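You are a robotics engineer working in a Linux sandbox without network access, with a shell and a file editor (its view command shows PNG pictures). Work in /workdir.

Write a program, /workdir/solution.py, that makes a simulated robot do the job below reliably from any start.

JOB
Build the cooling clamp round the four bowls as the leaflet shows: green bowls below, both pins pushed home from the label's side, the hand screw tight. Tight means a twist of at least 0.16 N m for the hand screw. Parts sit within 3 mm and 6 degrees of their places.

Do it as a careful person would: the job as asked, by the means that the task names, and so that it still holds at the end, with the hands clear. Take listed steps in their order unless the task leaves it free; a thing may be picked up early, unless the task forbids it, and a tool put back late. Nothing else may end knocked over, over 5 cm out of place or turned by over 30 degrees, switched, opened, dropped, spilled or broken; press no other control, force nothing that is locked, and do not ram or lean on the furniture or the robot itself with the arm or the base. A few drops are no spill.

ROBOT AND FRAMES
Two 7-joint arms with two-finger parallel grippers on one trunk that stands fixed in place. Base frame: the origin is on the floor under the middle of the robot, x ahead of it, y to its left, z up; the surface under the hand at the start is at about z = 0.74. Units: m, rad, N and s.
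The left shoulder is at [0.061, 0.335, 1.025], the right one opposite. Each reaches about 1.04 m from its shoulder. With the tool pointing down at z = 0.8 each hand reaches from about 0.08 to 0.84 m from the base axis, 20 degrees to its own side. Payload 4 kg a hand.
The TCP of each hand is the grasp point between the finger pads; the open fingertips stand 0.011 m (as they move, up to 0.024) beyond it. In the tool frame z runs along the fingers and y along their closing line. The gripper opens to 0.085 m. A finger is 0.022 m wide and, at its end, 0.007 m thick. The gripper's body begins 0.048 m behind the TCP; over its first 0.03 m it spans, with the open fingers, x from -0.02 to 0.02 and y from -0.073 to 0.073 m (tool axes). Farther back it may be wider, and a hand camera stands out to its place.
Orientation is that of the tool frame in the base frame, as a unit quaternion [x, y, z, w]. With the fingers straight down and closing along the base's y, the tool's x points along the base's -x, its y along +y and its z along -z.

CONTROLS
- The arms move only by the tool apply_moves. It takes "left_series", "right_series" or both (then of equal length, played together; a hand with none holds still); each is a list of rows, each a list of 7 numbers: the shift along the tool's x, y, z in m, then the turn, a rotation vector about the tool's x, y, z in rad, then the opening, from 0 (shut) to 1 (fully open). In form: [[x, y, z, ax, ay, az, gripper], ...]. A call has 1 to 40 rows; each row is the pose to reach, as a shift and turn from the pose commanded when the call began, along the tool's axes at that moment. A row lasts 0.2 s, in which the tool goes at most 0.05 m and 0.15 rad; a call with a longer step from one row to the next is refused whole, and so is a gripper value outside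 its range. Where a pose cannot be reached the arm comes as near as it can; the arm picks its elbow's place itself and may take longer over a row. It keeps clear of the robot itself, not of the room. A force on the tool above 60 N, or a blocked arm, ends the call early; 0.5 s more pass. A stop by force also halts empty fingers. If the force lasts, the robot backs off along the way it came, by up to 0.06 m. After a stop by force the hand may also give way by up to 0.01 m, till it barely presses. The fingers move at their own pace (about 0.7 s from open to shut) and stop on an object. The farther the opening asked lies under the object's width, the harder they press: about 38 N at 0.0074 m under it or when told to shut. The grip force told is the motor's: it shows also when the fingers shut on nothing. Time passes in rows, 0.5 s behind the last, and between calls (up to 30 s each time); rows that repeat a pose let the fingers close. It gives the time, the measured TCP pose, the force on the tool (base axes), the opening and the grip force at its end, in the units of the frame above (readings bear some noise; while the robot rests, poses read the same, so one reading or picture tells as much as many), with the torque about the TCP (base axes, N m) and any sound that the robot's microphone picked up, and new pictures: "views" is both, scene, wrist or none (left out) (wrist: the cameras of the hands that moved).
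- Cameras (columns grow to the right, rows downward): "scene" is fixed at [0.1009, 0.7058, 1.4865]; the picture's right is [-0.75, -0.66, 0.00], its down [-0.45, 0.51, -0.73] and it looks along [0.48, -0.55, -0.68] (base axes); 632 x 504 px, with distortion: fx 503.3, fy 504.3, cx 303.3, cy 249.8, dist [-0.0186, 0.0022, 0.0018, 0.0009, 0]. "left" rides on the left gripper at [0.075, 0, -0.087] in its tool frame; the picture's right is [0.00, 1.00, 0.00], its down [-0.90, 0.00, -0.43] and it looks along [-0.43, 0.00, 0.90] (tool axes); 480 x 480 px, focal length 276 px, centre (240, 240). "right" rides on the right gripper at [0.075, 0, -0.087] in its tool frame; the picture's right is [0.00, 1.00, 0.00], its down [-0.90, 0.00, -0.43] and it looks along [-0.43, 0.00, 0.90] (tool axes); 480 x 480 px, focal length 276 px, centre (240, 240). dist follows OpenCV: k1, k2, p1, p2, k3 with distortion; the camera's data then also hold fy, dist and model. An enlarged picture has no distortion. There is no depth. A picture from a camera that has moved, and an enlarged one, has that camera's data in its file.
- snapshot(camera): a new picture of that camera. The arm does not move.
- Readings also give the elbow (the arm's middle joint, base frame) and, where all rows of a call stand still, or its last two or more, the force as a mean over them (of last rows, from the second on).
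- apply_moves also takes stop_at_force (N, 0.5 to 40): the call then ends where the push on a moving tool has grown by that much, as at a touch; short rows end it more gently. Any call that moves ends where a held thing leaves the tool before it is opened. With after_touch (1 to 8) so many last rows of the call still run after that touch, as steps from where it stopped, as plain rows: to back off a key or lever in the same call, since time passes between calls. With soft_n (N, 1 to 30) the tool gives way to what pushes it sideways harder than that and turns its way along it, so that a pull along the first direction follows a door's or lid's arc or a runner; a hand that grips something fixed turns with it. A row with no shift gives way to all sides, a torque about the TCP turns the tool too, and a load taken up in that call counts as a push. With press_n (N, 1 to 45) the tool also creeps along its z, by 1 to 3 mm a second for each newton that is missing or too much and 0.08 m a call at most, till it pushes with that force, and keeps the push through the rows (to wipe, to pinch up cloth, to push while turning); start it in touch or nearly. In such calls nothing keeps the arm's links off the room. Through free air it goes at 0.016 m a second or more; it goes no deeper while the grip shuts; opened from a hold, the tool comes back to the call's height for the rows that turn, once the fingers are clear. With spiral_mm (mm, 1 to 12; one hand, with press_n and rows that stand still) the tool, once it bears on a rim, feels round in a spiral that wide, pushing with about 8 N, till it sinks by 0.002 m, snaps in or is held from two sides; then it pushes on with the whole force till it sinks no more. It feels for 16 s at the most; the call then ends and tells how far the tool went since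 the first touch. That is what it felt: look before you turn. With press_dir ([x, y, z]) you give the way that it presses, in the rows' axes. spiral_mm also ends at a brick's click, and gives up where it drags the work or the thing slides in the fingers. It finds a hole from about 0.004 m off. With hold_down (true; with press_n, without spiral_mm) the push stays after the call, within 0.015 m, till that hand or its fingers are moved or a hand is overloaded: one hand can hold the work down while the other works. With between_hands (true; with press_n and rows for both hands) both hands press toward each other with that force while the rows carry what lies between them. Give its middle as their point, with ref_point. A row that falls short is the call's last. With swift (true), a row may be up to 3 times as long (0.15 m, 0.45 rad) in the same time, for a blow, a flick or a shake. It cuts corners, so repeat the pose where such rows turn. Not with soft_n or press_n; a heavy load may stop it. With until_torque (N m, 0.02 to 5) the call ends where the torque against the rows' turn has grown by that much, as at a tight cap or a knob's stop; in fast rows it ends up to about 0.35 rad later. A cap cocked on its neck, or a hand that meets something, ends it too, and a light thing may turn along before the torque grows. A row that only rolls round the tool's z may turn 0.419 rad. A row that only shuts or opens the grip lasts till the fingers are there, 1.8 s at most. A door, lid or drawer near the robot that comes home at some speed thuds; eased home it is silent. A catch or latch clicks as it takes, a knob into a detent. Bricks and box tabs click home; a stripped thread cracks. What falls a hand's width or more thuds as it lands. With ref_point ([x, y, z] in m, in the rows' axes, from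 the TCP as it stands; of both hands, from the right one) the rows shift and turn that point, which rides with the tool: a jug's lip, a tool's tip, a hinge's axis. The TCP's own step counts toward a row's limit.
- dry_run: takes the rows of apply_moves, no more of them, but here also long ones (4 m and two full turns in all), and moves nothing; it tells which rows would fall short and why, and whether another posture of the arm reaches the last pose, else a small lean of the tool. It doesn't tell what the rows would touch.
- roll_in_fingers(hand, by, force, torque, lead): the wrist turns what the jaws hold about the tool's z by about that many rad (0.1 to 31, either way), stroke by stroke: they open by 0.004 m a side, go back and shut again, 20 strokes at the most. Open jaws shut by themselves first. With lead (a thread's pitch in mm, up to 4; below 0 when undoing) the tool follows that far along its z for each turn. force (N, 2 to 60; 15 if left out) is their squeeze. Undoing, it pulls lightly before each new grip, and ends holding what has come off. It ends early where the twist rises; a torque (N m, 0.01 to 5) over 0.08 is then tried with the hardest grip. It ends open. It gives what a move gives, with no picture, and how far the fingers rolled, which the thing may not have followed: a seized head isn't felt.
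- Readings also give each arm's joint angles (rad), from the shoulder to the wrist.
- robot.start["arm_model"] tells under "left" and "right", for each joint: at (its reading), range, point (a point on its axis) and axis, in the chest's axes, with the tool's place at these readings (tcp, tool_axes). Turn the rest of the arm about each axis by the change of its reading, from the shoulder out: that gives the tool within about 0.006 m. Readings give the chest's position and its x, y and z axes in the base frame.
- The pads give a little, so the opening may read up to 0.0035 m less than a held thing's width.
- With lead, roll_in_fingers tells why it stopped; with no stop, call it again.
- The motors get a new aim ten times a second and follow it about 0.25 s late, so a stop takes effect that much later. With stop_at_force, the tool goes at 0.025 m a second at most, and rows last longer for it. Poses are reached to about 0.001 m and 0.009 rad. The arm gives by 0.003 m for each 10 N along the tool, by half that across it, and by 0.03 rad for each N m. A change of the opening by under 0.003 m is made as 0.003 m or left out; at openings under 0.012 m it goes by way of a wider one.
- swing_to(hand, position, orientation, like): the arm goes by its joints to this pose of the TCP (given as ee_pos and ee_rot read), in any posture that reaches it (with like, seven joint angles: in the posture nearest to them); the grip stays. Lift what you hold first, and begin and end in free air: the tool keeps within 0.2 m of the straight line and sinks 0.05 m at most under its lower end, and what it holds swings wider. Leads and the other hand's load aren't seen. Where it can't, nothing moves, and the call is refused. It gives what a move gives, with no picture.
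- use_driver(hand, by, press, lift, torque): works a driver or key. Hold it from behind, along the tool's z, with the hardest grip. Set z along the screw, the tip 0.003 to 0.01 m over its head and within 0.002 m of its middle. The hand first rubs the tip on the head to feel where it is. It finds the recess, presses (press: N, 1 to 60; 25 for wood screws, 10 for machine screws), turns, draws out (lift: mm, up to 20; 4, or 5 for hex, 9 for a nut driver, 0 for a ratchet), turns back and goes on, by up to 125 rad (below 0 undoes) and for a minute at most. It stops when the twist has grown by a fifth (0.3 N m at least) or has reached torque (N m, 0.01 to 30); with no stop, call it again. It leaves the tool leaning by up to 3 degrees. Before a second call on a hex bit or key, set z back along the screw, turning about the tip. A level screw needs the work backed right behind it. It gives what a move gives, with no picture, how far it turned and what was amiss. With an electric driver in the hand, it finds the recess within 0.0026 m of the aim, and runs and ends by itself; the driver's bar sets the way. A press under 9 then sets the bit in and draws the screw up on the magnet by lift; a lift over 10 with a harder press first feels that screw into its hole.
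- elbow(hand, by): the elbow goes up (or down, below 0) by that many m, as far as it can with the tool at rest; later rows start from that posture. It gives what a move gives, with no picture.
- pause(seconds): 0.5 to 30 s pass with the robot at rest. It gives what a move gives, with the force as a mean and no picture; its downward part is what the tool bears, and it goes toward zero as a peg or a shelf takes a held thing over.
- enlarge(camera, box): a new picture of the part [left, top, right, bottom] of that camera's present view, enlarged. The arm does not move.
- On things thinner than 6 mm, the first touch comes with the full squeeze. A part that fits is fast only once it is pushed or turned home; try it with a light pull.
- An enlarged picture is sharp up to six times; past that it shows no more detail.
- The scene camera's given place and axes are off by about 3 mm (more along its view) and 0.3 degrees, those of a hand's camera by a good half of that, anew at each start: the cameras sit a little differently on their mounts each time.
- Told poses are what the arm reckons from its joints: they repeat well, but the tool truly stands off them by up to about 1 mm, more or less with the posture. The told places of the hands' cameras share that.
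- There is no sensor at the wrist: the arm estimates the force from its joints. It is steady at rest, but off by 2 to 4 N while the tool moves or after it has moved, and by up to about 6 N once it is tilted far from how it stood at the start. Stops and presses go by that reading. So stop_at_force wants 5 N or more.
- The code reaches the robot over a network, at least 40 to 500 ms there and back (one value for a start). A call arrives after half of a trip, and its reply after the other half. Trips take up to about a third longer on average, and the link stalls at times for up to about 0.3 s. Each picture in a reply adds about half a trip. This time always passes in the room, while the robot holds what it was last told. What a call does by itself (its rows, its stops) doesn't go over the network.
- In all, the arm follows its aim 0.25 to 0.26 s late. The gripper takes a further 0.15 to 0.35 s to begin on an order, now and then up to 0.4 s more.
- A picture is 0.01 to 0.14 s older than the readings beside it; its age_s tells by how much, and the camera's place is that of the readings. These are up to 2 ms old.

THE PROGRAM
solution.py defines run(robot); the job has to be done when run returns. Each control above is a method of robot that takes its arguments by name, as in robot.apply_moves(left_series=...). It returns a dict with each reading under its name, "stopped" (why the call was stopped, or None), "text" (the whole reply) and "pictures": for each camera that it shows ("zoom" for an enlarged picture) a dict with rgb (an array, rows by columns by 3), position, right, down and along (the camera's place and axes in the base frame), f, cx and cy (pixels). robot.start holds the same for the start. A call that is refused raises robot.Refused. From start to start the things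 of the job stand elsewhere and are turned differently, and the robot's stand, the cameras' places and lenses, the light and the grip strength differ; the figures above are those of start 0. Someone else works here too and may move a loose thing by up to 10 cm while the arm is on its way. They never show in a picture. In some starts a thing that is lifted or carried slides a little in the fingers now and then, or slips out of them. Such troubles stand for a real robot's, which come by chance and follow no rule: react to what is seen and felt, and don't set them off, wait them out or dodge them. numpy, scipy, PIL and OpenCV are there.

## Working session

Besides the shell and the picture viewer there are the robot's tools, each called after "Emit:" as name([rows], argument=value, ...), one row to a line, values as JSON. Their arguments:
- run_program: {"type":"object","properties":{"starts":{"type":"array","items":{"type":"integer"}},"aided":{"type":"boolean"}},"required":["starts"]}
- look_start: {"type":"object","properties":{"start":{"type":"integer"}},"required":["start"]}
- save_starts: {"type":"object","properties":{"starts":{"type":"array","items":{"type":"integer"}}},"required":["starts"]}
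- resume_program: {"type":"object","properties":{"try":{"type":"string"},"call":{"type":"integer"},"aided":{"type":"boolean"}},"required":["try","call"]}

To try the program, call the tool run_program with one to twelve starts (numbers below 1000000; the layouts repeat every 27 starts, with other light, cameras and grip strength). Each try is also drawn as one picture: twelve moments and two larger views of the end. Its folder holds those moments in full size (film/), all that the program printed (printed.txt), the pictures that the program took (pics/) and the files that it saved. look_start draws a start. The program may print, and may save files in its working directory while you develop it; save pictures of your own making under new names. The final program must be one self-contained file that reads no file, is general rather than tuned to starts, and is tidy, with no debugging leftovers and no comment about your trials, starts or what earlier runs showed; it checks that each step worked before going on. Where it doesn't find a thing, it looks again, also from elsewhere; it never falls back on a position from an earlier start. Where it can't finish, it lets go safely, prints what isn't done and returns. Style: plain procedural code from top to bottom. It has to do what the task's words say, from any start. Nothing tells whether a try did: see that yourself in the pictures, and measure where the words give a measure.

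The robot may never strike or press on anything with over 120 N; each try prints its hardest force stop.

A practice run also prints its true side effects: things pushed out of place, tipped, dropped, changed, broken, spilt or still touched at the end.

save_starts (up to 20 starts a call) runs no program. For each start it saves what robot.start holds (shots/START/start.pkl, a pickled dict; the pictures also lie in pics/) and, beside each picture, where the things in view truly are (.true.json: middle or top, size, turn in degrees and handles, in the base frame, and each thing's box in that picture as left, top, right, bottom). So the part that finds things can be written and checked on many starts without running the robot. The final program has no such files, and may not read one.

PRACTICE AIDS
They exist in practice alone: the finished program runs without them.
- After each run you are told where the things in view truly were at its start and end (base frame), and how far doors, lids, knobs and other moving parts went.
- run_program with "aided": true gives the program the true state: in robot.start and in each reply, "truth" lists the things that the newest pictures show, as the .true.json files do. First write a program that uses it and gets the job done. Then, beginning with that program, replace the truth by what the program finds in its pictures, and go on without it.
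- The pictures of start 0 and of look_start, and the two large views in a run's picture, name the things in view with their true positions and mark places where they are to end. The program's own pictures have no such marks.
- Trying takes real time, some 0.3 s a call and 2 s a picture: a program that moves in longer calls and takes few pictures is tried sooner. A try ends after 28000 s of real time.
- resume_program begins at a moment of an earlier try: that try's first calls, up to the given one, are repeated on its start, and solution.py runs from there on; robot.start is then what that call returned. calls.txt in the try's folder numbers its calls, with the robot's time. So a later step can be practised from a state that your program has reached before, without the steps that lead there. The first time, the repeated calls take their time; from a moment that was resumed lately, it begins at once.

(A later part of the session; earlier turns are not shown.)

```bash
cd /workdir; cat dev/src/c_find.py dev/src/d_motion.py
```

```text
# ---------------------------------------------------------------- finding parts in a view

# For each kind of part: its outline, a point on it, the colour that shows there (limits for brightness,
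# red over green and blue over green), the faintest edge that counts, and how true the outline is (m).
LOOKS = {
    "base": (base_outline, (0, 0.09, 0), ((-2, 1), (-1, -0.17), (-0.08, 1)), 0.08, 0.0006),
    "rod": (rod_outline, (0, 0, 0.073), ((-1.2, 2), (-0.2, 0.15), (-0.28, 0.2)), 0.04, 0.0005),
    "green bowl": (green_outline, (0, 0, -0.01), ((-3, 2), (-2, -0.1), (-2, -0.1)), 0.1, 0.0014),
    "gold bowl": (gold_outline, (0, 0, -0.01), ((-3, 2), (0, 0.4), (-2, -0.42)), 0.08, 0.0014),
    "former": (former_outline, (0, 0, 0), ((-1.2, 0.5), (0.12, 0.45), (-0.62, -0.18)), 0.025, 0.0008),
    "yoke": (yoke_outline, (0, 0.05, 0), ((-2, 1), (0.55, 3), (-0.4, 1)), 0.1, 0.0006),
    "pin": (pin_outline, (0, 0, 0.009), ((-1, 1), (0.05, 0.45), (-3, -0.75)), 0.05, 0.0005),
    "screw": (screw_outline, (0, 0, -0.003), ((-3, -0.65), (-0.13, 0.13), (-0.17, 0.17)), 0.1, 0.0007),
}


def has_colour(view, kind, points):
    pixels = project(view, points)
    low, high = np.transpose(LOOKS[kind][2])
    colour = nearest(cv2.blur(view["colour"], (3, 3)), pixels)
    return visible(view, points, pixels) & np.all((colour > low) & (colour < high), axis=-1)


def scan(view, kind, outline, rests, step=0.002):
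    """Slides the part over the work area in each of its resting poses and gives the best matches."""
    colour = cv2.GaussianBlur(view["colour"], (0, 0), 1.2)
    slope_x, slope_y = (cv2.Sobel(colour, cv2.CV_32F, dx, 1 - dx) / 2 for dx in (1, 0))
    grid = np.array(np.meshgrid(np.arange(*state["area"][0], step), np.arange(*state["area"][1], step), 0))
    grid = grid.reshape(3, -1).T
    faint = LOOKS[kind][3]
    matches = []
    for rest in rests:
        shifts = grid[has_colour(view, kind, grid + carry(rest, LOOKS[kind][1]))]
        tiles = np.floor(shifts[:, 0] / 0.04) * 1000 + np.floor(shifts[:, 1] / 0.04)
        for tile in np.unique(tiles):
            here = shifts[tiles == tile]
            pose = frame(here.mean(0)) @ rest
            rows = outline(carry(np.linalg.inv(pose), view["eye"]))
            rows = rows[::1 + len(rows) // 70]
            middle = carry(pose, rows[:, :3])
            along = unit(project(view, middle + 1e-4 * rows[:, 3:6] @ pose[:3, :3].T) - project(view, middle))
            points = here[:, None] + carry(rest, rows[:, :3])
            pixels = project(view, points)
            dx, dy = nearest(slope_x, pixels), nearest(slope_y, pixels)
            across, lengthwise = dx * along[:, 1:] - dy * along[:, :1], dx * along[:, :1] + dy * along[:, 1:]
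            mixes = rows[:, 6:]
            contrast = np.where(mixes.any(1), (across * mixes).sum(2) - np.abs((lengthwise * mixes).sum(2)),
                                np.linalg.norm(across, axis=2) - 1.5 * np.linalg.norm(lengthwise, axis=2)).clip(0)
            seen = visible(view, points, pixels)
            score = (seen * contrast / (contrast + faint)).sum(1) / np.maximum(seen.sum(1), 0.7 * len(rows))
            matches.append((score.max(), frame(here[score.argmax()]) @ rest))
    best = []
    for score, pose in sorted(matches, key=lambda match: -match[0]):
        middle = carry(pose, SOLIDS[kind][0].mean(0))
        if score > 0.2 and len(best) < 8 and all(flat(middle - other) > 0.02 for other, _, _ in best):
            best.append((middle, score, pose))
    return [(score, pose) for _, score, pose in best]


def fit_part(views, kind, pose, ways, outline=None):
    return fit(views, outline or LOOKS[kind][0], pose, ways, *LOOKS[kind][3:])


# ---------------------------------------------------------------- readings and cameras

HANDS = ("left", "right")
SIDE = {"left": 1, "right": -1}


def other(hand):
    return HANDS[hand == "left"]


def command(name, **arguments):
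    reply = getattr(state["robot"], name)(**arguments)
    state["reading"].update(reply)
    return reply


def tool_pose(hand):
    reading = state["reading"]
    return frame(reading[hand + "_ee_pos"], Rotation.from_quat(reading[hand + "_ee_rot"]).as_matrix())


def finger_gap(hand):
    return state["reading"][hand + "_finger_gap"]


def force_on(hand):
    return np.array(state["reading"][hand + "_ft_force"])


def hand_view(hand, picture):
    camera, tool = state["camera"][hand], tool_pose(hand)
    view = make_view(picture, camera["grey"], tool[:3, :3] @ camera["shift"])
    return behind(view, [carry(tool, points) for points in finger_solids(finger_gap(hand))])


def calibrate_camera(hand, picture):
    """Finds where the camera really sits from where it sees the open finger pads."""
    tool, grey = tool_pose(hand), grey_level(picture["rgb"])
    view = make_view(picture, grey, 0)
    seen, support = fit([view], pads_outline, tool, freedoms(0.005 * np.eye(3), [0.5 * view["axes"][2]]))
    shift = (tool[:3, 3] - seen[:3, 3]) @ tool[:3, :3] if support > 0.75 else np.zeros(3)
    state["camera"][hand] = {"grey": grey, "shift": shift, "f": view["f"], "centre": view["centre"],
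                             "eye": carry(np.linalg.inv(tool), view["eye"]) + shift,
                             "axes": view["axes"] @ tool[:3, :3]}
    return support > 0.75


def look(hand, points=None, margin=0.01):
    """A new view from the hand's camera, enlarged round the points if any are given."""
    if points is None:
        return hand_view(hand, command("snapshot", camera=hand)["pictures"][hand])
    camera = state["camera"][hand]
    local = carry(np.linalg.inv(tool_pose(hand)), np.vstack(points))
    pixels = project(camera, local).clip(0, 480)
    border = margin * camera["f"] / np.linalg.norm(local - camera["eye"], axis=1).min()
    size = int(np.clip(np.ptp(pixels, axis=0).max() + 2 * border, 80, 480))
    left, top = (int(np.clip(c - size / 2, 0, 480 - size)) for c in (pixels.min(0) + pixels.max(0)) / 2)
    reply = command("enlarge", camera=hand, box=[left, top, left + size, top + size])
    return hand_view(hand, reply["pictures"]["zoom"])


# ---------------------------------------------------------------- moving the arms

def tool_axes(yaw, pitch=0.0, roll=0.0):
    """Fingers straight down, then rolled, pitched so that they point ahead, and turned by the yaw."""
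    return turn(Z, yaw) @ turn(Y, -pitch) @ turn(X, roll) @ np.diag([-1.0, 1.0, -1.0])


def lean_and_yaw(hand, pose):
    """Splits the tool's orientation into a lean and a yaw within the range of that hand's wrist."""
    lean = np.cross(-Z, pose[:3, 2])
    lean *= np.arccos(np.clip(-pose[2, 2], -1, 1)) / (np.linalg.norm(lean) + 1e-9)
    upright = Rotation.from_rotvec(-lean).apply(-pose[:3, 0])
    return lean, wrapped(bearing(upright) - 110 * SIDE[hand]) + 110 * SIDE[hand]


def between(hand, start, end, share):
    (lean_a, yaw_a), (lean_b, yaw_b) = lean_and_yaw(hand, start), lean_and_yaw(hand, end)
    axes = Rotation.from_rotvec(lean_a + share * (lean_b - lean_a)).as_matrix()
    return frame(start[:3, 3] + share * (end[:3, 3] - start[:3, 3]), axes @ tool_axes(yaw_a + share * (yaw_b - yaw_a)))


def line(hand, start, end, step, turn_step=7.0):
    """Poses along the straight way from start to end, without the start."""
    (lean_a, yaw_a), (lean_b, yaw_b) = lean_and_yaw(hand, start), lean_and_yaw(hand, end)
    angle = abs(yaw_b - yaw_a) + np.degrees(np.linalg.norm(lean_b - lean_a))
    count = 1 + int(max(np.linalg.norm(end[:3, 3] - start[:3, 3]) / step, angle / turn_step))
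    return [between(hand, start, end, (i + 1) / count) for i in range(count)]


def rows_for(hand, poses):
    back = np.linalg.inv(tool_pose(hand))
    return [[*move[:3, 3], *Rotation.from_matrix(move[:3, :3]).as_rotvec(), state["opening"][hand]]
            for move in (back @ pose for pose in poses)]


def glide(hand, *poses, step=0.035, **options):
    """Moves in straight lines through the poses. Gives the reason if the robot stopped on the way."""
    path = [tool_pose(hand)]
    for pose in poses:
        path += line(hand, path[-1], pose, step)
    size = 24 if step > 0.01 else 36
    for first in range(1, len(path), size):
        stretch = path[first:first + size]
        stretch = (line(hand, tool_pose(hand), stretch[0], max(step, 0.02)) + stretch[1:])[:39]
        stopped = command("apply_moves", **{hand + "_series": rows_for(hand, stretch + stretch[-1:])}, **options)["stopped"]
        if stopped:
            return stopped
    return None


def settle(hand, pose):
    """Goes to a pose nearby, and corrects once more if the arm ends up beside it."""
    for _ in range(2):
        glide(hand, pose, step=0.012)
        miss = np.linalg.inv(tool_pose(hand)) @ pose
        if np.linalg.norm(miss[:3, 3]) < 0.0006 and Rotation.from_matrix(miss[:3, :3]).magnitude() < 0.006:
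            break


def raised(pose, height):
    return frame(height * Z) @ pose


def set_gap(hand, gap):
    state["opening"][hand] = float(np.clip(gap / 0.085, 0, 1))
    command("apply_moves", **{hand + "_series": [[0.0] * 6 + [state["opening"][hand]]] * 4})


def from_shoulder(hand, pose):
    """The vector from the shoulder to the middle of the wrist."""
    return carry(pose, (0, 0, -0.3095)) - state["shoulder"][hand]


def strain(hand, pose):
    """A cost that grows toward the ends of the arm's reach and of the wrist's turn; infinite beyond them."""
    arm = from_shoulder(hand, pose)
    length = np.linalg.norm(arm)
    yaw = SIDE[hand] * (lean_and_yaw(hand, pose)[1] - np.clip(bearing(arm), -50, 50))
    if not 0.275 < length < 0.728 or not -35 < yaw < 270:
        return np.inf
    return max(0, length - 0.66) / 0.03 + max(0, 0.36 - length) / 0.04 + max(0, -10 - yaw) / 15


def within_reach(hand, pose):
    """The pose, shifted as little as needed to lie well inside the arm's reach."""
    arm = from_shoulder(hand, pose)
    near, far = (np.sqrt(max(length ** 2 - arm[2] ** 2, 0)) for length in (0.31, 0.725))
    return frame((np.clip(flat(arm), near, far) - flat(arm)) * unit(arm * [1, 1, 0])) @ pose


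# ---------------------------------------------------------------- keeping clear of things

CELL, CORNER = 0.002, np.array([0.1, -0.75])


def built_solids(kinds=None):
    return [points for kind, place in state["built"] if kinds is None or kind in kinds
            for points in solids_of(kind, state["base"] @ place)]


def obstacles(without=None):
    """The solids of everything known on the table, but for one loose thing."""
    solids = list(state["holders"])
    if state["base"] is not None:
        solids += solids_of("base", state["base"]) + built_solids()
    return solids + [points for thing in state["things"] if thing is not without
                     for points in solids_of(thing["kind"], thing["pose"])]


def height_map(solids, ground):
    heights = np.full((850, 500), ground, np.float32)
    for points in solids:
        paint(heights, (points[:, :2] - CORNER) / CELL, points[:, 2].max())
    return heights


def widened(heights, margin):
    size = 2 * round(margin / CELL) + 1
    return cv2.dilate(heights, cv2.getStructuringElement(cv2.MORPH_ELLIPSE, (size, size)))


def depth_in(heights, points):
    """How far the lowest of the points lies under the height map."""
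    return np.max(nearest(heights, (points[:, :2] - CORNER) / CELL) - points[:, 2])


def hand_points(gap, load=()):
    """Points all over the gripper, its camera and the solids that it carries, in the tool's frame."""
    solids = finger_solids(gap) + [block((0.03, -0.046, -0.125), (0.098, 0.046, -0.083)),
                                   drum(0.046, -0.2, -0.085), *load]
    shares = np.linspace(0, 1, 5)[:, None, None, None]
    points = np.vstack([(solid[:, None] * shares + solid[None, ::2] * (1 - shares)).reshape(-1, 3) for solid in solids])
    return np.unique(np.round(points / 0.001), axis=0) * 0.001


def best_option(options, gap, solids, ground, approach=0.0):
    """Picks from (cost, hand, tool pose) one that the arm reaches with room all round the hand."""
    heights = height_map(solids, ground)
    margins = [widened(heights, margin) for margin in (0.002, 0.004, 0.008, 0.012)]
    points = hand_points(gap)
    points = np.vstack([points - back * Z for back in np.unique([0, approach / 2, approach])])
    ranked = []
    for cost, hand, pose in options:
        cost += max(strain(hand, pose), strain(hand, raised(pose @ frame(-approach * Z), 0.02)))
        if np.isfinite(cost):
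            world = carry(pose, points)
            tight = sum(depth_in(margin, world) > 0 for margin in margins)
            ranked.append((cost + (0, 0.7, 2.5, 5, 10 + 1000 * depth_in(heights, world))[tight], hand, pose))
    for cost, hand, pose in sorted(ranked, key=lambda option: option[0])[:6]:
        way = [within_reach(hand, raised(p, 0.06)) for p in line(hand, tool_pose(hand), pose, 0.15, 40)] + [pose]
        if cost < 18 and "short" not in command("dry_run", **{hand + "_series": rows_for(hand, way)})["text"]:
            return hand, pose
    raise RuntimeError("no hand gets there")


def travel(hand, goal):
    """Goes up as far as the things on the way need, across, and down to the goal."""
    load = state["load"][hand]
    points = hand_points(max(finger_gap(hand), 0.085 * state["opening"][hand]),
                         solids_of(load["kind"], load["pose"]) if load else ())
    heights = widened(height_map(obstacles(), state["board"] + 0.02), 0.018) + 0.012
    start = tool_pose(hand)
    way = [start] + [within_reach(hand, pose) for pose in line(hand, start, goal, 0.012, 3)[:-1]] + [goal]
    needed = np.array([pose[2, 3] + depth_in(heights, carry(pose, points)) for pose in way])
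    cruise = np.minimum(np.maximum.accumulate(needed), np.maximum.accumulate(needed[::-1])[::-1])
    cruise = cv2.dilate(cruise[None], np.ones((1, 7)))[0]
    way = [within_reach(hand, raised(pose, max(0, height - pose[2, 3]))) for pose, height in zip(way, cruise)]
    stopped = glide(hand, *way[:-1:2], way[-1], goal, step=0.026 if load else 0.035)
    check_load(hand)
    if stopped or np.linalg.norm(tool_pose(hand)[:3, 3] - goal[:3, 3]) > 0.015:
        raise RuntimeError(f"the {hand} hand did not get where it was sent")


def park(hand):
    """Takes the hand up and to its own side, out of the other one's way."""
    middle = 0.0 if state["base"] is None else state["base"][1, 3]
    if SIDE[hand] * (tool_pose(hand)[1, 3] - middle) < 0.25 or tool_pose(hand)[2, 3] < state["board"] + 0.2:
        travel(hand, frame((0.52, middle + 0.38 * SIDE[hand], state["board"] + 0.28), tool_axes(45 * SIDE[hand])))
```

```bash
cd /workdir; cat dev/src/e_stock.py dev/src/f_steps.py
```

```text
# ---------------------------------------------------------------- keeping track of the loose parts

COUNT = {"rod": 4, "green bowl": 2, "gold bowl": 2, "former": 1, "yoke": 1, "pin": 2, "screw": 1}
GOOD_FIT = {"base": 0.6, "rod": 0.7, "green bowl": 0.7, "gold bowl": 0.7, "former": 0.75, "yoke": 0.7,
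            "pin": 0.7, "screw": 0.75}


def spun(height, axes, first, last, step):
    return [frame(height * Z, turn(Z, angle) @ axes) for angle in np.arange(first, last, step)]


def resting_ways(kind):
    """How a part may be standing or lying: (name, outline, poses), the usual way first."""
    board, upright, outline = state["board"], np.eye(3), LOOKS[kind][0]
    if kind == "base":
        return [("upright", outline, spun(board + 0.01, upright, -45, 46, 3))]
    if kind == "rod":
        return [("upright", standing_rod_outline, [frame(board * Z)])]
    if kind == "former":
        return [("upright", outline, [frame((board + 0.056) * Z)])]
    if kind == "yoke":
        return [("upright", outline, spun(board + 0.014, upright, -90, 90, 3))]
    if kind == "pin":
        return [("lying", outline, spun(board + 0.013, turn(Y, -90), 0, 360, 12))]
    if kind == "screw":
        return [("upright", outline, spun(board + 0.046, upright, 0, 60, 15))]
    return [("upright", outline, [frame((board + 0.0325) * Z)])]


def loose_ways(kind, pose, reach):
    """The ways in which a part at rest may be off its supposed pose."""
    if kind in ("green bowl", "gold bowl"):
        return freedoms(reach * np.diag([1, 1, 1.5]), [7 * X, 7 * Y])
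    if kind == "pin":
        return freedoms(reach * np.diag([1, 1, 0.6]), [8 * Z, 2 * np.cross(pose[:3, 2], Z)])
    if kind == "former":
        return freedoms(reach * np.diag([1, 1, 1.5]), [2 * X, 2 * Y])
    return freedoms(reach * np.diag([1, 1, 0.3]), {"yoke": [3 * Z], "screw": [10 * Z], "rod": []}[kind])


def middle_of(kind, pose):
    return np.vstack(solids_of(kind, pose)).mean(0)


def missing(kind):
    placed = sum(name == kind for name, _ in state["built"])
    return COUNT[kind] - placed - sum(thing["kind"] == kind for thing in state["things"])


def in_sight(view, kind, outline, pose):
    """The share of a part's outline that the view can show."""
    points = carry(pose, outline(carry(np.linalg.inv(pose), view["eye"]))[:, :3])
    return visible(view, points, project(view, points)).mean()


def measure(views, thing, reach, leniency=0.0, depth=None):
    """Fits a loose thing to the views. Gives its pose, or None if it isn't there."""
    kind, outline = thing["kind"], thing["outline"]
    views = [behind(view, obstacles(thing)[len(state["holders"]):]) for view in views]
    ways = loose_ways(kind, thing["pose"], reach)
    ways[2, 2] = depth or ways[2, 2]
    pose, support = fit_part(views, kind, thing["pose"], ways, outline)
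    shows = in_sight(views[-1], kind, outline, pose) > 0.4
    return pose if shows and support > GOOD_FIT[kind] - leniency else None


def confirm(hand, thing):
    return measure([look(hand, solids_of(thing["kind"], thing["pose"]))], thing, 0.004)


def take_stock(hand, kinds):
    """Forgets the things that have left their places in the hand's view, and looks there for missing ones."""
    view = look(hand)
    kinds = list(kinds)
    for thing in list(state["things"]):
        shows = in_sight(behind(view, obstacles(thing)), thing["kind"], thing["outline"], thing["pose"]) > 0.8
        if shows and measure([view], thing, 0.003) is None and confirm(hand, thing) is None:
            state["things"] = [t for t in state["things"] if t is not thing]
            kinds.append(thing["kind"])
    for kind in COUNT:
        for way, outline, rests in resting_ways(kind) if kind in kinds else ():
            known = behind(view, obstacles()[len(state["holders"]):])
            matches = scan(known, kind, outline, rests, 0.004 if kind == "yoke" else 0.002) if missing(kind) else []
            for score, pose in matches:
                thing = {"kind": kind, "way": way, "outline": outline, "pose": pose}
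                if missing(kind) and score > 0.45 and measure([view], thing, 0.004, 0.12) is not None:
                    thing["pose"] = confirm(hand, thing)
                    if thing["pose"] is not None:
                        state["things"].append(thing)
    return view


def lookouts():
    """Hands and poses from which the cameras, between them, see the whole work area."""
    middle = state["base"][:3, 3] if state["base"] is not None else np.array([0.55, 0.08, 0])
    stands = [("right", 0.05, -0.27), ("left", 0.02, 0.0), ("left", 0.05, 0.34), ("right", 0.05, -0.41),
              ("left", 0.05, 0.47), ("right", 0.02, -0.13), ("left", 0.02, 0.18), ("right", -0.08, -0.3),
              ("right", -0.08, -0.05), ("left", -0.08, 0.3)]
    return [(hand, within_reach(hand, frame((middle[0] + x, middle[1] + y, state["board"] + 0.3),
                                            tool_axes(90 * SIDE[hand])))) for hand, x, y in stands]


def go_to_lookout(hand, pose):
    park(other(hand))
    state["opening"][hand] = 1.0
    travel(hand, pose)


def search(kind):
    """A loose part of this kind, looking first where one was last seen and then everywhere else."""
    stands = lookouts()
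    hints = [thing["pose"] for thing in state["things"] if thing["kind"] == kind] or state["last seen"].get(kind)
    if hints:
        y = min((pose[1, 3] for pose in hints), key=lambda y: abs(y - state["base"][1, 3]))
        stands = sorted(stands, key=lambda stand: abs(stand[1][1, 3] - y) + 0.8 * abs(stand[1][0, 3] - stands[0][1][0, 3]))
    for hand, pose in stands:
        go_to_lookout(hand, pose)
        view = take_stock(hand, [kind])
        things = [thing for thing in state["things"] if thing["kind"] == kind
                  and in_sight(view, kind, thing["outline"], thing["pose"]) > 0.7]
        for thing in sorted(things, key=lambda t: flat(t["pose"][:3, 3] - state["base"][:3, 3])):
            pose = confirm(hand, thing)
            if pose is not None:
                thing["pose"] = pose
                return thing
    raise LookupError(f"no loose {kind} can be found")


# ---------------------------------------------------------------- keeping track of the base

def find_base(view):
    _, outline, rests = resting_ways("base")[0]
    view = behind(view, [])
    for _, pose in scan(view, "base", outline, rests, 0.004)[:3]:
        pose, support = fit_base([view], pose, 0.005)
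        if support > 0.7 and in_sight(view, "base", outline, pose) > 0.5:
            return pose
    return None


def fit_base(views, pose, reach):
    blocking = solids_of("base", pose)[1:5] + [points for kind, place in state["built"]
                                               for points in solids_of(kind, pose @ place)]
    views = [behind(view, blocking) for view in views]
    return fit_part(views, "base", pose, freedoms([reach * X, reach * Y, 0.3 * reach * Z], [400 * reach * Z]))


def search_base():
    stands = lookouts()
    for hand, pose in stands[1:2] + stands[5:7] + stands:
        if state["load"][hand] or state["load"][other(hand)] and state["base"] is None:
            continue
        go_to_lookout(hand, pose)
        pose = find_base(look(hand))
        if pose is not None:
            state["base"] = pose
            return
    raise LookupError("the base cannot be found")


def update_base(views):
    """Takes the base's pose from the views, and tells whether they show it where it was."""
    pose, support = fit_base(views, state["base"], 0.004)
    if support > GOOD_FIT["base"]:
        state["base"] = pose
    return support > GOOD_FIT["base"]


# ---------------------------------------------------------------- picking parts up

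# For each kind of part: the opening with which to come, and the least and most gap while it is held.
GAPS = {"rod": (0.032, 0.007, 0.013), "green bowl": (0.0255, 0.003, 0.016), "gold bowl": (0.0255, 0.003, 0.016),
        "former": (0.06, 0.031, 0.04), "yoke": (0.054, 0.028, 0.036), "pin": (0.032, 0.0095, 0.016),
        "screw": (0.062, 0.031, 0.043)}


def levelled(pose):
    """The pose without its turn about its own axis."""
    lean = np.cross(Z, pose[:3, 2])
    return frame(pose[:3, 3], turn(lean / (np.linalg.norm(lean) + 1e-9), tilt(pose)))


def grasp_options(thing):
    """The ways to take hold of a thing: (cost, hand, tool pose)."""
    kind, pose = thing["kind"], thing["pose"]
    options = []
    for hand in HANDS:
        side = SIDE[hand]
        if kind == "rod":
            holds = [(abs(yaw) / 40, frame(0.068 * Z, tool_axes(yaw, 20))) for yaw in range(-90, 91, 15)]
        elif kind == "former":
            holds = [(abs(yaw) / 60, frame(-0.002 * Z, tool_axes(yaw, 12))) for yaw in range(-120, 121, 15)]
        elif kind == "screw":
            holds = [(0, frame(0.007 * Z, tool_axes(yaw, 15))) for yaw in range(0, 360, 60)]
            holds = [(abs(lean_and_yaw(hand, pose @ hold)[1]) / 60, hold @ frame(-0.002 * X)) for _, hold in holds]
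        elif kind == "yoke":
            holds = [(abs(pitch + 25) / 10, frame(-0.0075 * Z, tool_axes(yaw, pitch)) @ frame(-0.021 * Z))
                     for yaw in (90, -90) for pitch in (-25, -35)]
        elif kind == "pin":
            level = frame(0 * Z, np.linalg.inv(pose[:3, :3]) @ pin_axes(pose))
            holds = [(abs(pitch - 25) / 10, level @ frame((-0.0115, 0, -0.0062), tool_axes(0, pitch)) @ frame(-0.0233 * Z))
                     for pitch in (25, 10)]
        else:
            pose = levelled(pose)
            holds = [(abs(wrapped(angle - 180)) / 120,
                      frame(0.062 * heading(angle) + 0.0005 * Z, tool_axes(angle - 90 * side, 0, -48 * side))
                      @ frame(-0.0015 * Z)) for angle in range(0, 360, 10)]
        far_side = side * (pose[1, 3] - state["base"][1, 3]) < (0.06 if hand == "right" else -0.06)
        options += [(cost + 3 * far_side, hand, pose @ hold) for cost, hold in holds]
    return options


def pin_axes(pose):
    """Axes with x along a pin toward its tip and y level."""
    across = unit(np.cross(Z, -pose[:3, 2]))
    return np.array([-pose[:3, 2], across, np.cross(-pose[:3, 2], across)]).T


def plan_grasp(thing, hands):
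    ground = min(state["board"], np.vstack(solids_of(thing["kind"], thing["pose"]))[:, 2].min())
    options = [option for option in grasp_options(thing) if option[1] in hands]
    return best_option(options, GAPS[thing["kind"]][0], obstacles(thing), ground - 0.004, 0.04)


def check_load(hand):
    load = state["load"][hand]
    if load and not GAPS[load["kind"]][1] < finger_gap(hand) < GAPS[load["kind"]][2]:
        state["load"][hand] = None
        state["last seen"][load["kind"]] = [tool_pose(hand)]
        raise RuntimeError(f"the {load['kind']} is not in the fingers")


def held_pose(hand):
    return tool_pose(hand) @ state["load"][hand]["pose"]


def fetch(kind, hands=HANDS):
    """Finds a part, takes it and lifts it a little. Gives the hand that holds it."""
    thing = search(kind)
    hand, grasp = plan_grasp(thing, hands)
    park(other(hand))
    state["opening"][hand] = GAPS[kind][0] / 0.085
    aside = 0.045 * np.sign(grasp[2, 1] + 0.2 * (grasp[:3, 1] @ (tool_pose(hand) - grasp)[:3, 3]))
    views = []
    for offset in ((-0.03, aside, -0.09), (-0.03, 0, -0.06)):
        travel(hand, within_reach(hand, raised(grasp @ frame(offset), 0.015)))
        views.append(look(hand, solids_of(kind, thing["pose"]), 0.015))
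    pose = measure(views[1:], thing, 0.005, 0.15)
    pose = pose if pose is None else measure(views, {**thing, "pose": pose}, 0.003, depth=0.004)
    if pose is None:
        raise RuntimeError(f"the {kind} is no longer where it was")
    grasp = pose @ np.linalg.inv(thing["pose"]) @ grasp
    thing["pose"] = pose

    glide(hand, grasp @ frame(-0.04 * Z), step=0.02)
    settle(hand, grasp @ frame(-0.032 * Z))
    if glide(hand, grasp, step=0.004, stop_at_force=10):
        glide(hand, grasp @ frame(-0.05 * Z), step=0.015)
        raise RuntimeError(f"something is in the way of the {kind}")
    set_gap(hand, 0)
    if not GAPS[kind][1] < finger_gap(hand) < GAPS[kind][2]:
        set_gap(hand, GAPS[kind][0])
        glide(hand, grasp @ frame(-0.05 * Z), step=0.015)
        raise RuntimeError(f"the fingers missed the {kind}")

    in_hand = np.linalg.inv(tool_pose(hand)) @ pose
    if "bowl" not in kind:
        in_hand = centred_between_pads(kind, in_hand)
    state["things"] = [t for t in state["things"] if t is not thing]
    state["load"][hand] = {"kind": kind, "pose": in_hand, "origin": tool_pose(hand)}
    glide(hand, raised(tool_pose(hand), 0.04), step=0.008)
    check_load(hand)
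    return hand


def centred_between_pads(kind, in_hand):
    """Closing fingers bring a part's axis into their middle plane."""
    axis = in_hand[:3, 1 if kind == "yoke" else 2]
    swing = np.cross(axis, unit(axis * [1, 0, 1]))
    return frame(in_hand[:3, 3] * [1, 0, 1], Rotation.from_rotvec(swing).as_matrix() @ in_hand[:3, :3])


def measure_load(hand, view):
    """Finds from the view how the part sits in the fingers now. Tells whether it could."""
    load, tool = state["load"][hand], tool_pose(hand)
    kind = load["kind"]
    x, y, z = tool[:3, :3].T
    lever = load["pose"][:3, 3] - (0, 0, 0.012)

    def ways(shift, swing):
        extra = {"screw": [10 * held_pose(hand)[:3, 2]], "yoke": [0.5 * Z], "former": [1 * x], "pin": [1 * Z]}
        turns = extra.get(kind, [3 * x, 3 * z] if "bowl" in kind else [0.5 * x])
        swung = [*np.radians(swing) * tool[:3, :3] @ np.cross(Y, lever), *np.radians(swing) * y]
        return np.vstack([freedoms([shift * x, shift * z, (0.002 if "bowl" in kind else 0.0005) * y], turns), swung])

    fits = [fit_part([view], kind, held_pose(hand), ways(*spread)) for spread in ((0.0012, 1), (0.004, 4), (0.01, 9))]
    pose, support = fits[int(np.argmax([support - 0.06 * i for i, (_, support) in enumerate(fits)]))]
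    if support > 0.55:
        load["pose"] = np.linalg.inv(tool) @ pose
    return support > 0.55


def look_at_load(hand, margin=0.015):
    return look(hand, solids_of(state["load"][hand]["kind"], held_pose(hand)), margin)


def past_load(hand, view):
    return behind(view, solids_of(state["load"][hand]["kind"], held_pose(hand)))


# ---------------------------------------------------------------- bringing parts to their places

def tool_for(hand, pose):
    """The tool's pose that puts the held part at this pose, turned about its own axis as it is now."""
    return pose @ np.linalg.inv(state["load"][hand]["pose"])


def keeping_spin(hand, pose):
    """The pose, turned about its z axis to suit the held part as it hangs now."""
    offset = np.linalg.inv(pose[:3, :3]) @ held_pose(hand)[:3, :3]
    return pose @ frame(0 * Z, turn(Z, np.degrees(np.arctan2(offset[1, 0] - offset[0, 1], offset[0, 0] + offset[1, 1]))))


def aim_for(hand, place):
    """The tool's pose that puts a round held part at a place on the base."""
    return tool_for(hand, keeping_spin(hand, state["base"] @ place))


def plan_placing(hand, place, yaw, spins=range(0, 360, 10), solids=None):
    """The tool's pose for the held part at a place on the base, with the hand's yaw near the one asked."""
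    poses = [tool_for(hand, state["base"] @ place @ frame(0 * Z, turn(Z, spin))) for spin in spins]
    wanted = yaw + bearing(state["base"][:3, 0])
    options = [(abs(lean_and_yaw(hand, pose)[1] - wanted) / 25, hand, pose) for pose in poses]
    gap = finger_gap(hand) + 0.014
    return best_option(options, gap, obstacles() if solids is None else solids, state["board"])[1]


def hover(hand, place, height, yaw, **planning):
    """Brings the held part above its place and finds the base and the part in the fingers from there."""
    for _ in range(3):
        travel(hand, raised(plan_placing(hand, place, yaw, **planning), height))
        wide = look(hand)
        measure_load(hand, look_at_load(hand))
        if update_base([past_load(hand, wide)]):
            return
        pose = find_base(past_load(hand, wide))
        if pose is None:
            park(hand)
            search_base()
            park(other(hand))
        else:
            state["base"] = pose
    raise RuntimeError("the base does not show from above the place")


def lower(hand, goal, force=9):
    """Goes down to the goal gently. Gives how far above it the tool stopped."""
    glide(hand, goal, step=0.002, stop_at_force=force)
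    check_load(hand)
    return tool_pose(hand)[2, 3] - goal[2, 3]


def feel_for_hole(hand, direction, force=14):
    rows = [[0.0] * 6 + [state["opening"][hand]]] * 5
    command("apply_moves", **{hand + "_series": rows}, press_n=force, spiral_mm=5,
            press_dir=list(direction @ tool_pose(hand)[:3, :3]))
    check_load(hand)


def let_go(hand, kind, place, retreat):
    """Opens the fingers a little, notes the part as built in, and draws the hand back."""
    set_gap(hand, finger_gap(hand) + 0.014)
    state["load"][hand] = None
    state["built"].append((kind, place))
    glide(hand, frame(retreat) @ tool_pose(hand), step=0.01)


def insert(hand, place, depth, yaw):
    """Lowers the held rod or screw into the hole whose mouth lies `depth` above its place."""
    hover(hand, place, depth + 0.012, yaw)
    for attempt in range(5):
        settle(hand, raised(aim_for(hand, place), depth + 0.005))
        measure_load(hand, look_at_load(hand))
        update_base([past_load(hand, look(hand))])
        goal = aim_for(hand, place)
        settle(hand, raised(goal, depth + 0.004))
        short = lower(hand, raised(goal, -0.002)) - 0.002
        if short > 0.6 * depth and attempt > 0:
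            feel_for_hole(hand, -Z)
            short = tool_pose(hand)[2, 3] - goal[2, 3]
        if short < 0.4 * depth:
            return
        glide(hand, raised(tool_pose(hand), depth + 0.008 - min(short, depth)), step=0.005)
    raise RuntimeError("the hole takes no part")


def inspect(hand, kind, place, ways, above=0.17):
    """Looks down at a part that has been put in. Gives its pose on the base, or None if it is not there."""
    target = carry(state["base"] @ place, (0, 0, 0))
    pitch = 12 if kind == "rod" else -20
    options = []
    for yaw in range(-120, 121, 15):
        pose = frame(target + above * Z + 0.07 * (kind == "rod") * (Z - 2 * heading(yaw)), tool_axes(yaw, pitch))
        pose = pose @ frame(-state["camera"][hand]["eye"]) @ frame(-0.03 * X * (kind != "rod"))
        options.append((abs(yaw - lean_and_yaw(hand, tool_pose(hand))[1]) / 60, hand, pose))
    pose = best_option(options, 0.085, obstacles(), state["board"])[1]
    glide(hand, raised(tool_pose(hand), 0.025))
    state["opening"][hand] = 1.0
    travel(hand, pose)
    wide = look(hand)
    if not update_base([wide]):
        search_base()
        return inspect(hand, kind, place, ways, above)
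    view = look(hand, solids_of(kind, state["base"] @ place))
    blocking = solids_of("base", state["base"]) + [points for name, pose in state["built"][:-1]
                                                   for points in solids_of(name, state["base"] @ pose)]
    pose, support = fit_part([behind(view, blocking)], kind, state["base"] @ place, ways)
    return np.linalg.inv(state["base"]) @ pose if support > 0.55 else None


# ---------------------------------------------------------------- the steps of the leaflet

def put_rod(number):
    place = frame(SOCKETS[number])
    hand = fetch("rod")
    insert(hand, place, 0.024, 0)
    let_go(hand, "rod", place, 0.03 * Z)
    return inspect(hand, "rod", place, freedoms(0.002 * np.eye(3), [2 * X, 2 * Y])) is not None


def put_bowl(number):
    kind = "green bowl" if number < 2 else "gold bowl"
    place = frame((0.0328 + 0.0042 * number) * Z)
    hand = fetch(kind)
    solids = solids_of("base", state["base"])[1:5] + built_solids(["rod"])
    hover(hand, place, 0.085 - 0.0042 * number, 100 * SIDE[hand], solids=solids)
    release = 0.003 if number == 0 else 0.02
    settle(hand, raised(aim_for(hand, place), 0.056 - 0.0042 * number))
    measure_load(hand, look_at_load(hand))
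    goal = aim_for(hand, place)
    settle(hand, raised(goal, 0.054 - 0.0042 * number))
    lower(hand, raised(goal, release), 7)
    outward = unit((tool_pose(hand)[:3, 3] - state["base"][:3, 3]) * [1, 1, 0])
    let_go(hand, kind, place, 0.035 * outward + 0.02 * Z)
    pose = inspect(hand, kind, place, freedoms(0.004 * np.eye(3), [6 * X, 6 * Y]))
    return pose is not None


def put_former(_):
    place = frame(0.074 * Z)
    hand = fetch("former")
    hover(hand, place, 0.05, 0)
    goal = aim_for(hand, place)
    settle(hand, raised(goal, 0.025))
    lower(hand, raised(goal, -0.004))
    let_go(hand, "former", place, 0.03 * Z)
    pose = inspect(hand, "former", place, freedoms(0.003 * np.eye(3), [3 * X, 3 * Y]))
    return pose is not None


def put_yoke(_):
    place = frame(0.096 * Z)
    hand = fetch("yoke")
    hover(hand, frame(-0.045 * X) @ place, 0.045, 90 * SIDE[hand], spins=(0, 180))
    place = place @ frame(0 * Z, turn(Z, 180 * (held_pose(hand)[:3, 0] @ state["base"][:3, 0] < 0)))
    for attempt in range(5):
        settle(hand, raised(tool_for(hand, state["base"] @ place), 0.042))
        measure_load(hand, look_at_load(hand))
        goal = tool_for(hand, state["base"] @ place)
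        settle(hand, raised(goal, 0.038))
        short = lower(hand, raised(goal, -0.002)) - 0.002
        if short > 0.025 and attempt > 0:
            feel_for_hole(hand, -Z)
            short = tool_pose(hand)[2, 3] - goal[2, 3]
        if short < 0.003:
            break
        glide(hand, raised(goal, 0.042), step=0.004)
    else:
        raise RuntimeError("the yoke does not go over the tenons")
    let_go(hand, "yoke", place, 0.03 * Z)
    return inspect(hand, "yoke", place, freedoms(0.002 * np.eye(3), [1 * X, 1 * Y, 1 * Z]), 0.22) is not None


def hold_clamp(hand):
    """Takes the yoke by its middle and bears down on it, so that the base stays put."""
    hold = state["base"] @ frame((0, 0, 0.0895), tool_axes(90 * SIDE[hand], -30)) @ frame(-0.021 * Z)
    state["opening"][hand] = 0.052 / 0.085
    travel(hand, raised(hold, 0.03))
    settle(hand, raised(hold, 0.02))
    glide(hand, hold, step=0.004, stop_at_force=10)
    set_gap(hand, 0)
    glide(hand, raised(tool_pose(hand), -0.009), step=0.002)


def release_clamp(hand):
    glide(hand, raised(tool_pose(hand), 0.008), step=0.002)
    set_gap(hand, 0.052)
    glide(hand, raised(tool_pose(hand), 0.04), step=0.01)


def put_pin(number):
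    hand = ("right", "left")[number]
    place = frame(POSTS[number] + (-0.016, 0, 0.1), turn(Y, -90))
    fetch("pin", [hand])
    spin = np.linalg.inv(turn(Y, -90)) @ pin_axes(held_pose(hand)).T @ held_pose(hand)[:3, :3]
    place = place @ frame(0 * Z, spin)
    hover(hand, frame(-0.058 * X) @ place, 0.004, 0, spins=(0,))
    hold_clamp(other(hand))
    ahead = state["base"][:3, 0]
    for attempt in range(4):
        settle(hand, aim_for(hand, frame((-0.052, 0, 0.001)) @ place))
        measure_load(hand, look_at_load(hand))
        update_base([past_load(hand, look(hand))])
        goal = aim_for(hand, place)
        settle(hand, frame(-0.047 * ahead) @ goal)
        glide(hand, frame(0.02 * ahead) @ goal, step=0.003, stop_at_force=30)
        check_load(hand)
        short = (goal[:3, 3] - tool_pose(hand)[:3, 3]) @ ahead
        if short < 0.02:
            break
        glide(hand, frame(-0.055 * ahead) @ goal, step=0.005)
    let_go(hand, "pin", place, 0.03 * Z - 0.015 * ahead)
    release_clamp(other(hand))
    park(other(hand))
    return inspect(hand, "pin", place, freedoms([0.005 * X, 0.002 * Y, 0.001 * Z], [2 * Z])) is not None


def put_screw(_):
    place = frame(0.125 * Z)
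    hand = fetch("screw")
    insert(hand, place, 0.013, 0)
    let_go(hand, "screw", place, 0.03 * Z)
    return True


def tighten_screw(_):
    knob = state["base"] @ frame(0.132 * Z)
    hand, grasp = best_option([(0, hand, knob @ frame(0 * Z, tool_axes(90 * SIDE[hand]))) for hand in HANDS],
                              0.06, [], state["board"], 0.03)
    park(other(hand))
    state["opening"][hand] = 0.06 / 0.085
    travel(hand, raised(grasp, 0.04))
    update_base([look(hand)])
    grasp[:2, 3] = state["base"][:2, 3]
    settle(hand, raised(grasp, 0.02))
    settle(hand, grasp)
    for _ in range(8):
        reply = command("roll_in_fingers", hand=hand, by=20, force=25, lead=1.5, torque=0.26)
        if reply["stopped"]:
            break
    set_gap(hand, 0.062)
    glide(hand, raised(tool_pose(hand), 0.05), step=0.01)
    return "torque asked for" in (reply["stopped"] or "")


def start_up(robot):
    start = robot.start
    chest = frame(start["chest position"], np.transpose(start["chest axes"]))
    state.update(robot=robot, reading=dict(start), camera={}, base=None, things=[], built=[], holders=[],
                 load=dict.fromkeys(HANDS), opening=dict.fromkeys(HANDS, 1.0), board=0.752,
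                 area=((0.3, 0.84), (-0.6, 0.75)),
                 shoulder={hand: carry(chest, start["arm_model"][hand]["point"][1]) for hand in HANDS})
    state["last seen"] = {}
    for hand in HANDS:
        calibrate_camera(hand, start["pictures"][hand])
    for hand in HANDS:
        if state["base"] is None:
            state["base"] = find_base(hand_view(hand, start["pictures"][hand]))
    if state["base"] is None:
        search_base()
    for hand, pose in lookouts()[:3]:
        go_to_lookout(hand, pose)
        take_stock(hand, COUNT)


STEPS = ([(f"rod {i + 1}", put_rod, i) for i in range(4)] + [(f"bowl {i + 1}", put_bowl, i) for i in range(4)]
         + [("former", put_former, 0), ("yoke", put_yoke, 0), ("right pin", put_pin, 0), ("left pin", put_pin, 1),
            ("hand screw", put_screw, 0), ("tightening", tighten_screw, 0)])


def do_step(name, step, number):
    for _ in range(4):
        try:
            return step(number)
        except RuntimeError as trouble:
            print(f"{name}: {trouble}")
            if any(state["load"].values()):
                return False
    return False


def run(robot):
    start_up(robot)
    for name, step, number in STEPS:
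        if not do_step(name, step, number):
            print("not done:", name)
            break
    for hand in HANDS:
        park(hand)
```

```bash
cd /workdir; cat dev/debug.py dev/views.py dev/lg.sh dev/ed.py dev/build.sh; ls runs | tail -5; nproc; python3 dev/views.py 016 71 72 73 k=0.9 cols=3 cover=1
```

```text
# ===== development wrapper (not part of the final program) =====
import pickle as _pk, time as _tm, traceback as _tb, sys as _sys
_LOG = open('log.txt', 'w'); _V = []; _N = [0]
_NAME = {'base':'clamp base','rod':'guide rod','green bowl':'green foil bowl','gold bowl':'gold foil bowl','former':'wooden former','yoke':'yoke bar','pin':'locking pin','screw':'hand screw'}
_CEN = {'base':(0,0,.053),'rod':(0,0,.0375),'green bowl':(0,0,-.0155),'gold bowl':(0,0,-.0155),'former':(0,0,-.028),'yoke':(0,0,-.007),'pin':(0,0,-.016),'screw':(0,0,-.021)}
def _f(v, k=1000, d=1): return '[' + ' '.join(f'{x*k:.{d}f}' for x in np.ravel(v)) + ']'
def _log(*a):
    print(f"{_N[0]:3d} {state.get('reading',{}).get('time',0):6.1f}", *a, file=_LOG); _LOG.flush()
def _who(n=2, d=3):
    f = _sys._getframe(n); out = []
    while f and len(out) < d:
        if not f.f_code.co_name.startswith(('_', '<')): out.append(f.f_code.co_name)
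        f = f.f_back
    return '<'.join(out)
_truth = [[]]
_command = command
def _cmd(name, **a):
    r = _command(name, **a); _N[0] += 1
    if r.get('truth'): _truth[0] = r['truth']
    if name in ('snapshot', 'enlarge'): return r
    extra = [l for l in r['text'].split('\n') if l and not l.startswith(('left_','right_','chest','time','truth','every row','left joints','right joints'))]
    if name == 'dry_run':
        if extra: _log('dry', extra)
        return r
    h = a.get('hand') or ('left' if 'left_series' in a else 'right')
    t = tool_pose(h)
    _log(h[0].upper(), _who(), len(a.get(h+'_series', ())), _f(t[:3,3]), 'yaw %.0f' % lean_and_yaw(h, t)[1], 'F', _f(force_on(h),1), 'gap %.1f/%.0f' % (finger_gap(h)*1000, r[h+'_grip_force']), ('!! %s' % extra) if extra else '')
    return r
command = _cmd
_hand_view = hand_view
def _hv(hand, picture):
    v = _hand_view(hand, picture); v['id'] = len(_V); v['truth'] = _truth[0]
    _V.append(dict(picture={k: (cv2.imencode('.png', x)[1] if k == 'rgb' else x) for k, x in picture.items()}, hand=hand, tool=tool_pose(hand), gap=finger_gap(hand), truth=_truth[0], who=_who(2, 5), call=_N[0], fits=[],
                   state=_pk.loads(_pk.dumps({k: ([{a: (b.__name__ if callable(b) else b) for a, b in t.items() if a != 'views'} for t in x] if k == 'things' else x) for k, x in state.items() if k not in ('robot', 'reading')}))))
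    return v
hand_view = _hv
_fit_part = fit_part
def _fp(views, kind, pose, ways, outline=None):
    p, s = _fit_part(views, kind, pose, ways, outline)
    c = carry(p, _CEN[kind]); T = [t for t in views[-1].get('truth') or [] if t['name'] == _NAME[kind]]
    e = ''
    if T:
        t = min(T, key=lambda t: np.linalg.norm(c - t['centre'])); e = f"err {_f(c - t['centre'])} truth {_f(t['centre'],1000,0)} y{t['yaw']:.0f} t{t['tilt']}"
    who = _who(2, 4)
    if not (who.startswith('measure<take_stock') and views[-1]['f'] < 280 ):
        _log('   fit', kind, who, 'v', [v.get('id') for v in views], 'sup %.2f' % s, 'moved', _f(p[:3,3] - pose[:3,3]), '%.1fdeg' % np.degrees(Rotation.from_matrix(p[:3,:3] @ pose[:3,:3].T).magnitude()), 'tilt %.1f' % tilt(p), e)
    for v in views:
        if 'id' in v: _V[v['id']]['fits'].append((kind, (outline or LOOKS[kind][0]).__name__, pose, p, s, ways, who))
    return p, s
fit_part = _fp
_do_step = do_step
def _ds(name, *a):
    _log('=====', name); r = _do_step(name, *a); _log('===== result', name, r); return r
do_step = _ds
_print = print
def _pr(*a, **k):
    if 'file' not in k: _log('PRINT', *a)
    _print(*a, **k)
print = _pr
_run = run
def run(robot):
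    t0 = _tm.time(); c0 = _tm.process_time()
    try: _run(robot)
    except Exception:
        _log(_tb.format_exc()); _print(_tb.format_exc()[-600:])
    _log('END real %.0f cpu %.0f views %d' % (_tm.time() - t0, _tm.process_time() - c0, len(_V)))
    _pk.dump(_V, open('views.pkl', 'wb'))
"""python3 dev/views.py run ids... [k=0.8] [cols=4] : draws saved views with their last fits"""
import sys; sys.path.insert(0,'/workdir/dev')
from lib import *
import cv2
def get(g,run):
    d=glob.glob(f'/workdir/runs/{int(run):03d}_*')[0]
    return pickle.load(open(d+'/views.pkl','rb'))
def restore(g,r):
    st=g['state']; st.clear(); st.update(pickle.loads(pickle.dumps(r['state'])))
    for t in st['things']: t['outline']=g[t['outline']]
    h=r['hand']; st['reading']={h+'_ee_pos':r['tool'][:3,3],h+'_ee_rot':g['Rotation'].from_matrix(r['tool'][:3,:3]).as_quat(),h+'_finger_gap':r['gap']}
    p=dict(r['picture']); p['rgb']=cv2.imdecode(p['rgb'],1)
    v=g['hand_view'](h,p); v['truth']=r['truth']; return v
if __name__=='__main__':
    g=load(None); o=dict(a.split('=') for a in sys.argv[1:] if '=' in a); A=[a for a in sys.argv[1:] if '=' not in a]
    ims=[];lab=[];C={}
    for a in A[1:] if ':' not in A[0] else A:
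        run,i=(a.split(':') if ':' in a else (A[0],a))
        if run not in C: C[run]=get(g,run)
        r=C[run][int(i)]; v=restore(g,r)
        fits=r['fits'] if o.get('all') else list({(f[0],tuple(np.round(f[3][:3,3]/.03))):f for f in r['fits']}.values())
        if o.get('raw'): fits=[]
        if o.get('cover'): v['colour']=v['colour']+(v['cover']>0)[...,None]*np.float32([.3,0,.5])
        ims.append(draw(g,v,[(g[f[1]],f[3],('cyan' if f[0] in('yoke',) else 'red') if f[4]>.6 else 'magenta') for f in fits if f[1] in g],k=float(o.get('k',.8))));lab.append(f"{run}:{i} {r['who'][:48]}")
    montage(ims,min(len(ims),int(o.get('cols',4))),labels=lab)
#!/bin/bash
# lg.sh run from to : compact log between call numbers
d=$(ls -d /workdir/runs/$(printf %03d $1)_*); awk -v a=${2:-0} -v b=${3:-9999} '$1+0>=a && $1+0<=b || !/^ *[0-9]+ /' $d/log.txt | sed -E 's/^ *([0-9]+) +[0-9.]+ +/\1 /; s/glide<//; s/<(do_step|run|start_up|put_[a-z]+)//g; s/fit_base<//; s/ tilt 0.0//; s/ 0.0deg//; s/\.0\b//g' | cut -c1-${4:-190}
import glob
def rep(old,new,count=1):
    hits=[f for f in sorted(glob.glob('/workdir/dev/src/*.py')) if old in open(f).read()]
    assert len(hits)==1,(len(hits),old[:80])
    s=open(hits[0]).read(); assert count==0 or s.count(old)==count,(s.count(old),old[:80])
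    open(hits[0],'w').write(s.replace(old,new))
def fn(name,new):
    """replace a whole top-level function"""
    import re
    hits=[f for f in sorted(glob.glob('/workdir/dev/src/*.py')) if re.search(r'^def '+name+r'\(',open(f).read(),re.M)]
    assert len(hits)==1,(name,hits)
    s=open(hits[0]).read(); a=re.search(r'^def '+name+r'\(',s,re.M).start()
    m=re.search(r'\n\n\n(?=\S)',s[a:]); b=a+m.start() if m else len(s.rstrip('\n'))
    new=new.strip('\n')
    open(hits[0],'w').write(s[:a]+new+s[b:] if new else (s[:a]+s[b+3:] if m else s[:a].rstrip('\n')+'\n'))
#!/bin/bash
cd /workdir; if [ "$1" = final ]; then cat dev/src/*.py > solution.py; else cat dev/src/*.py dev/debug.py $1 > solution.py; fi; python3 -m py_compile solution.py && echo built $(wc -l < solution.py)
012_start0
013_start0
014_start0
015_start0
016_start0
2
```

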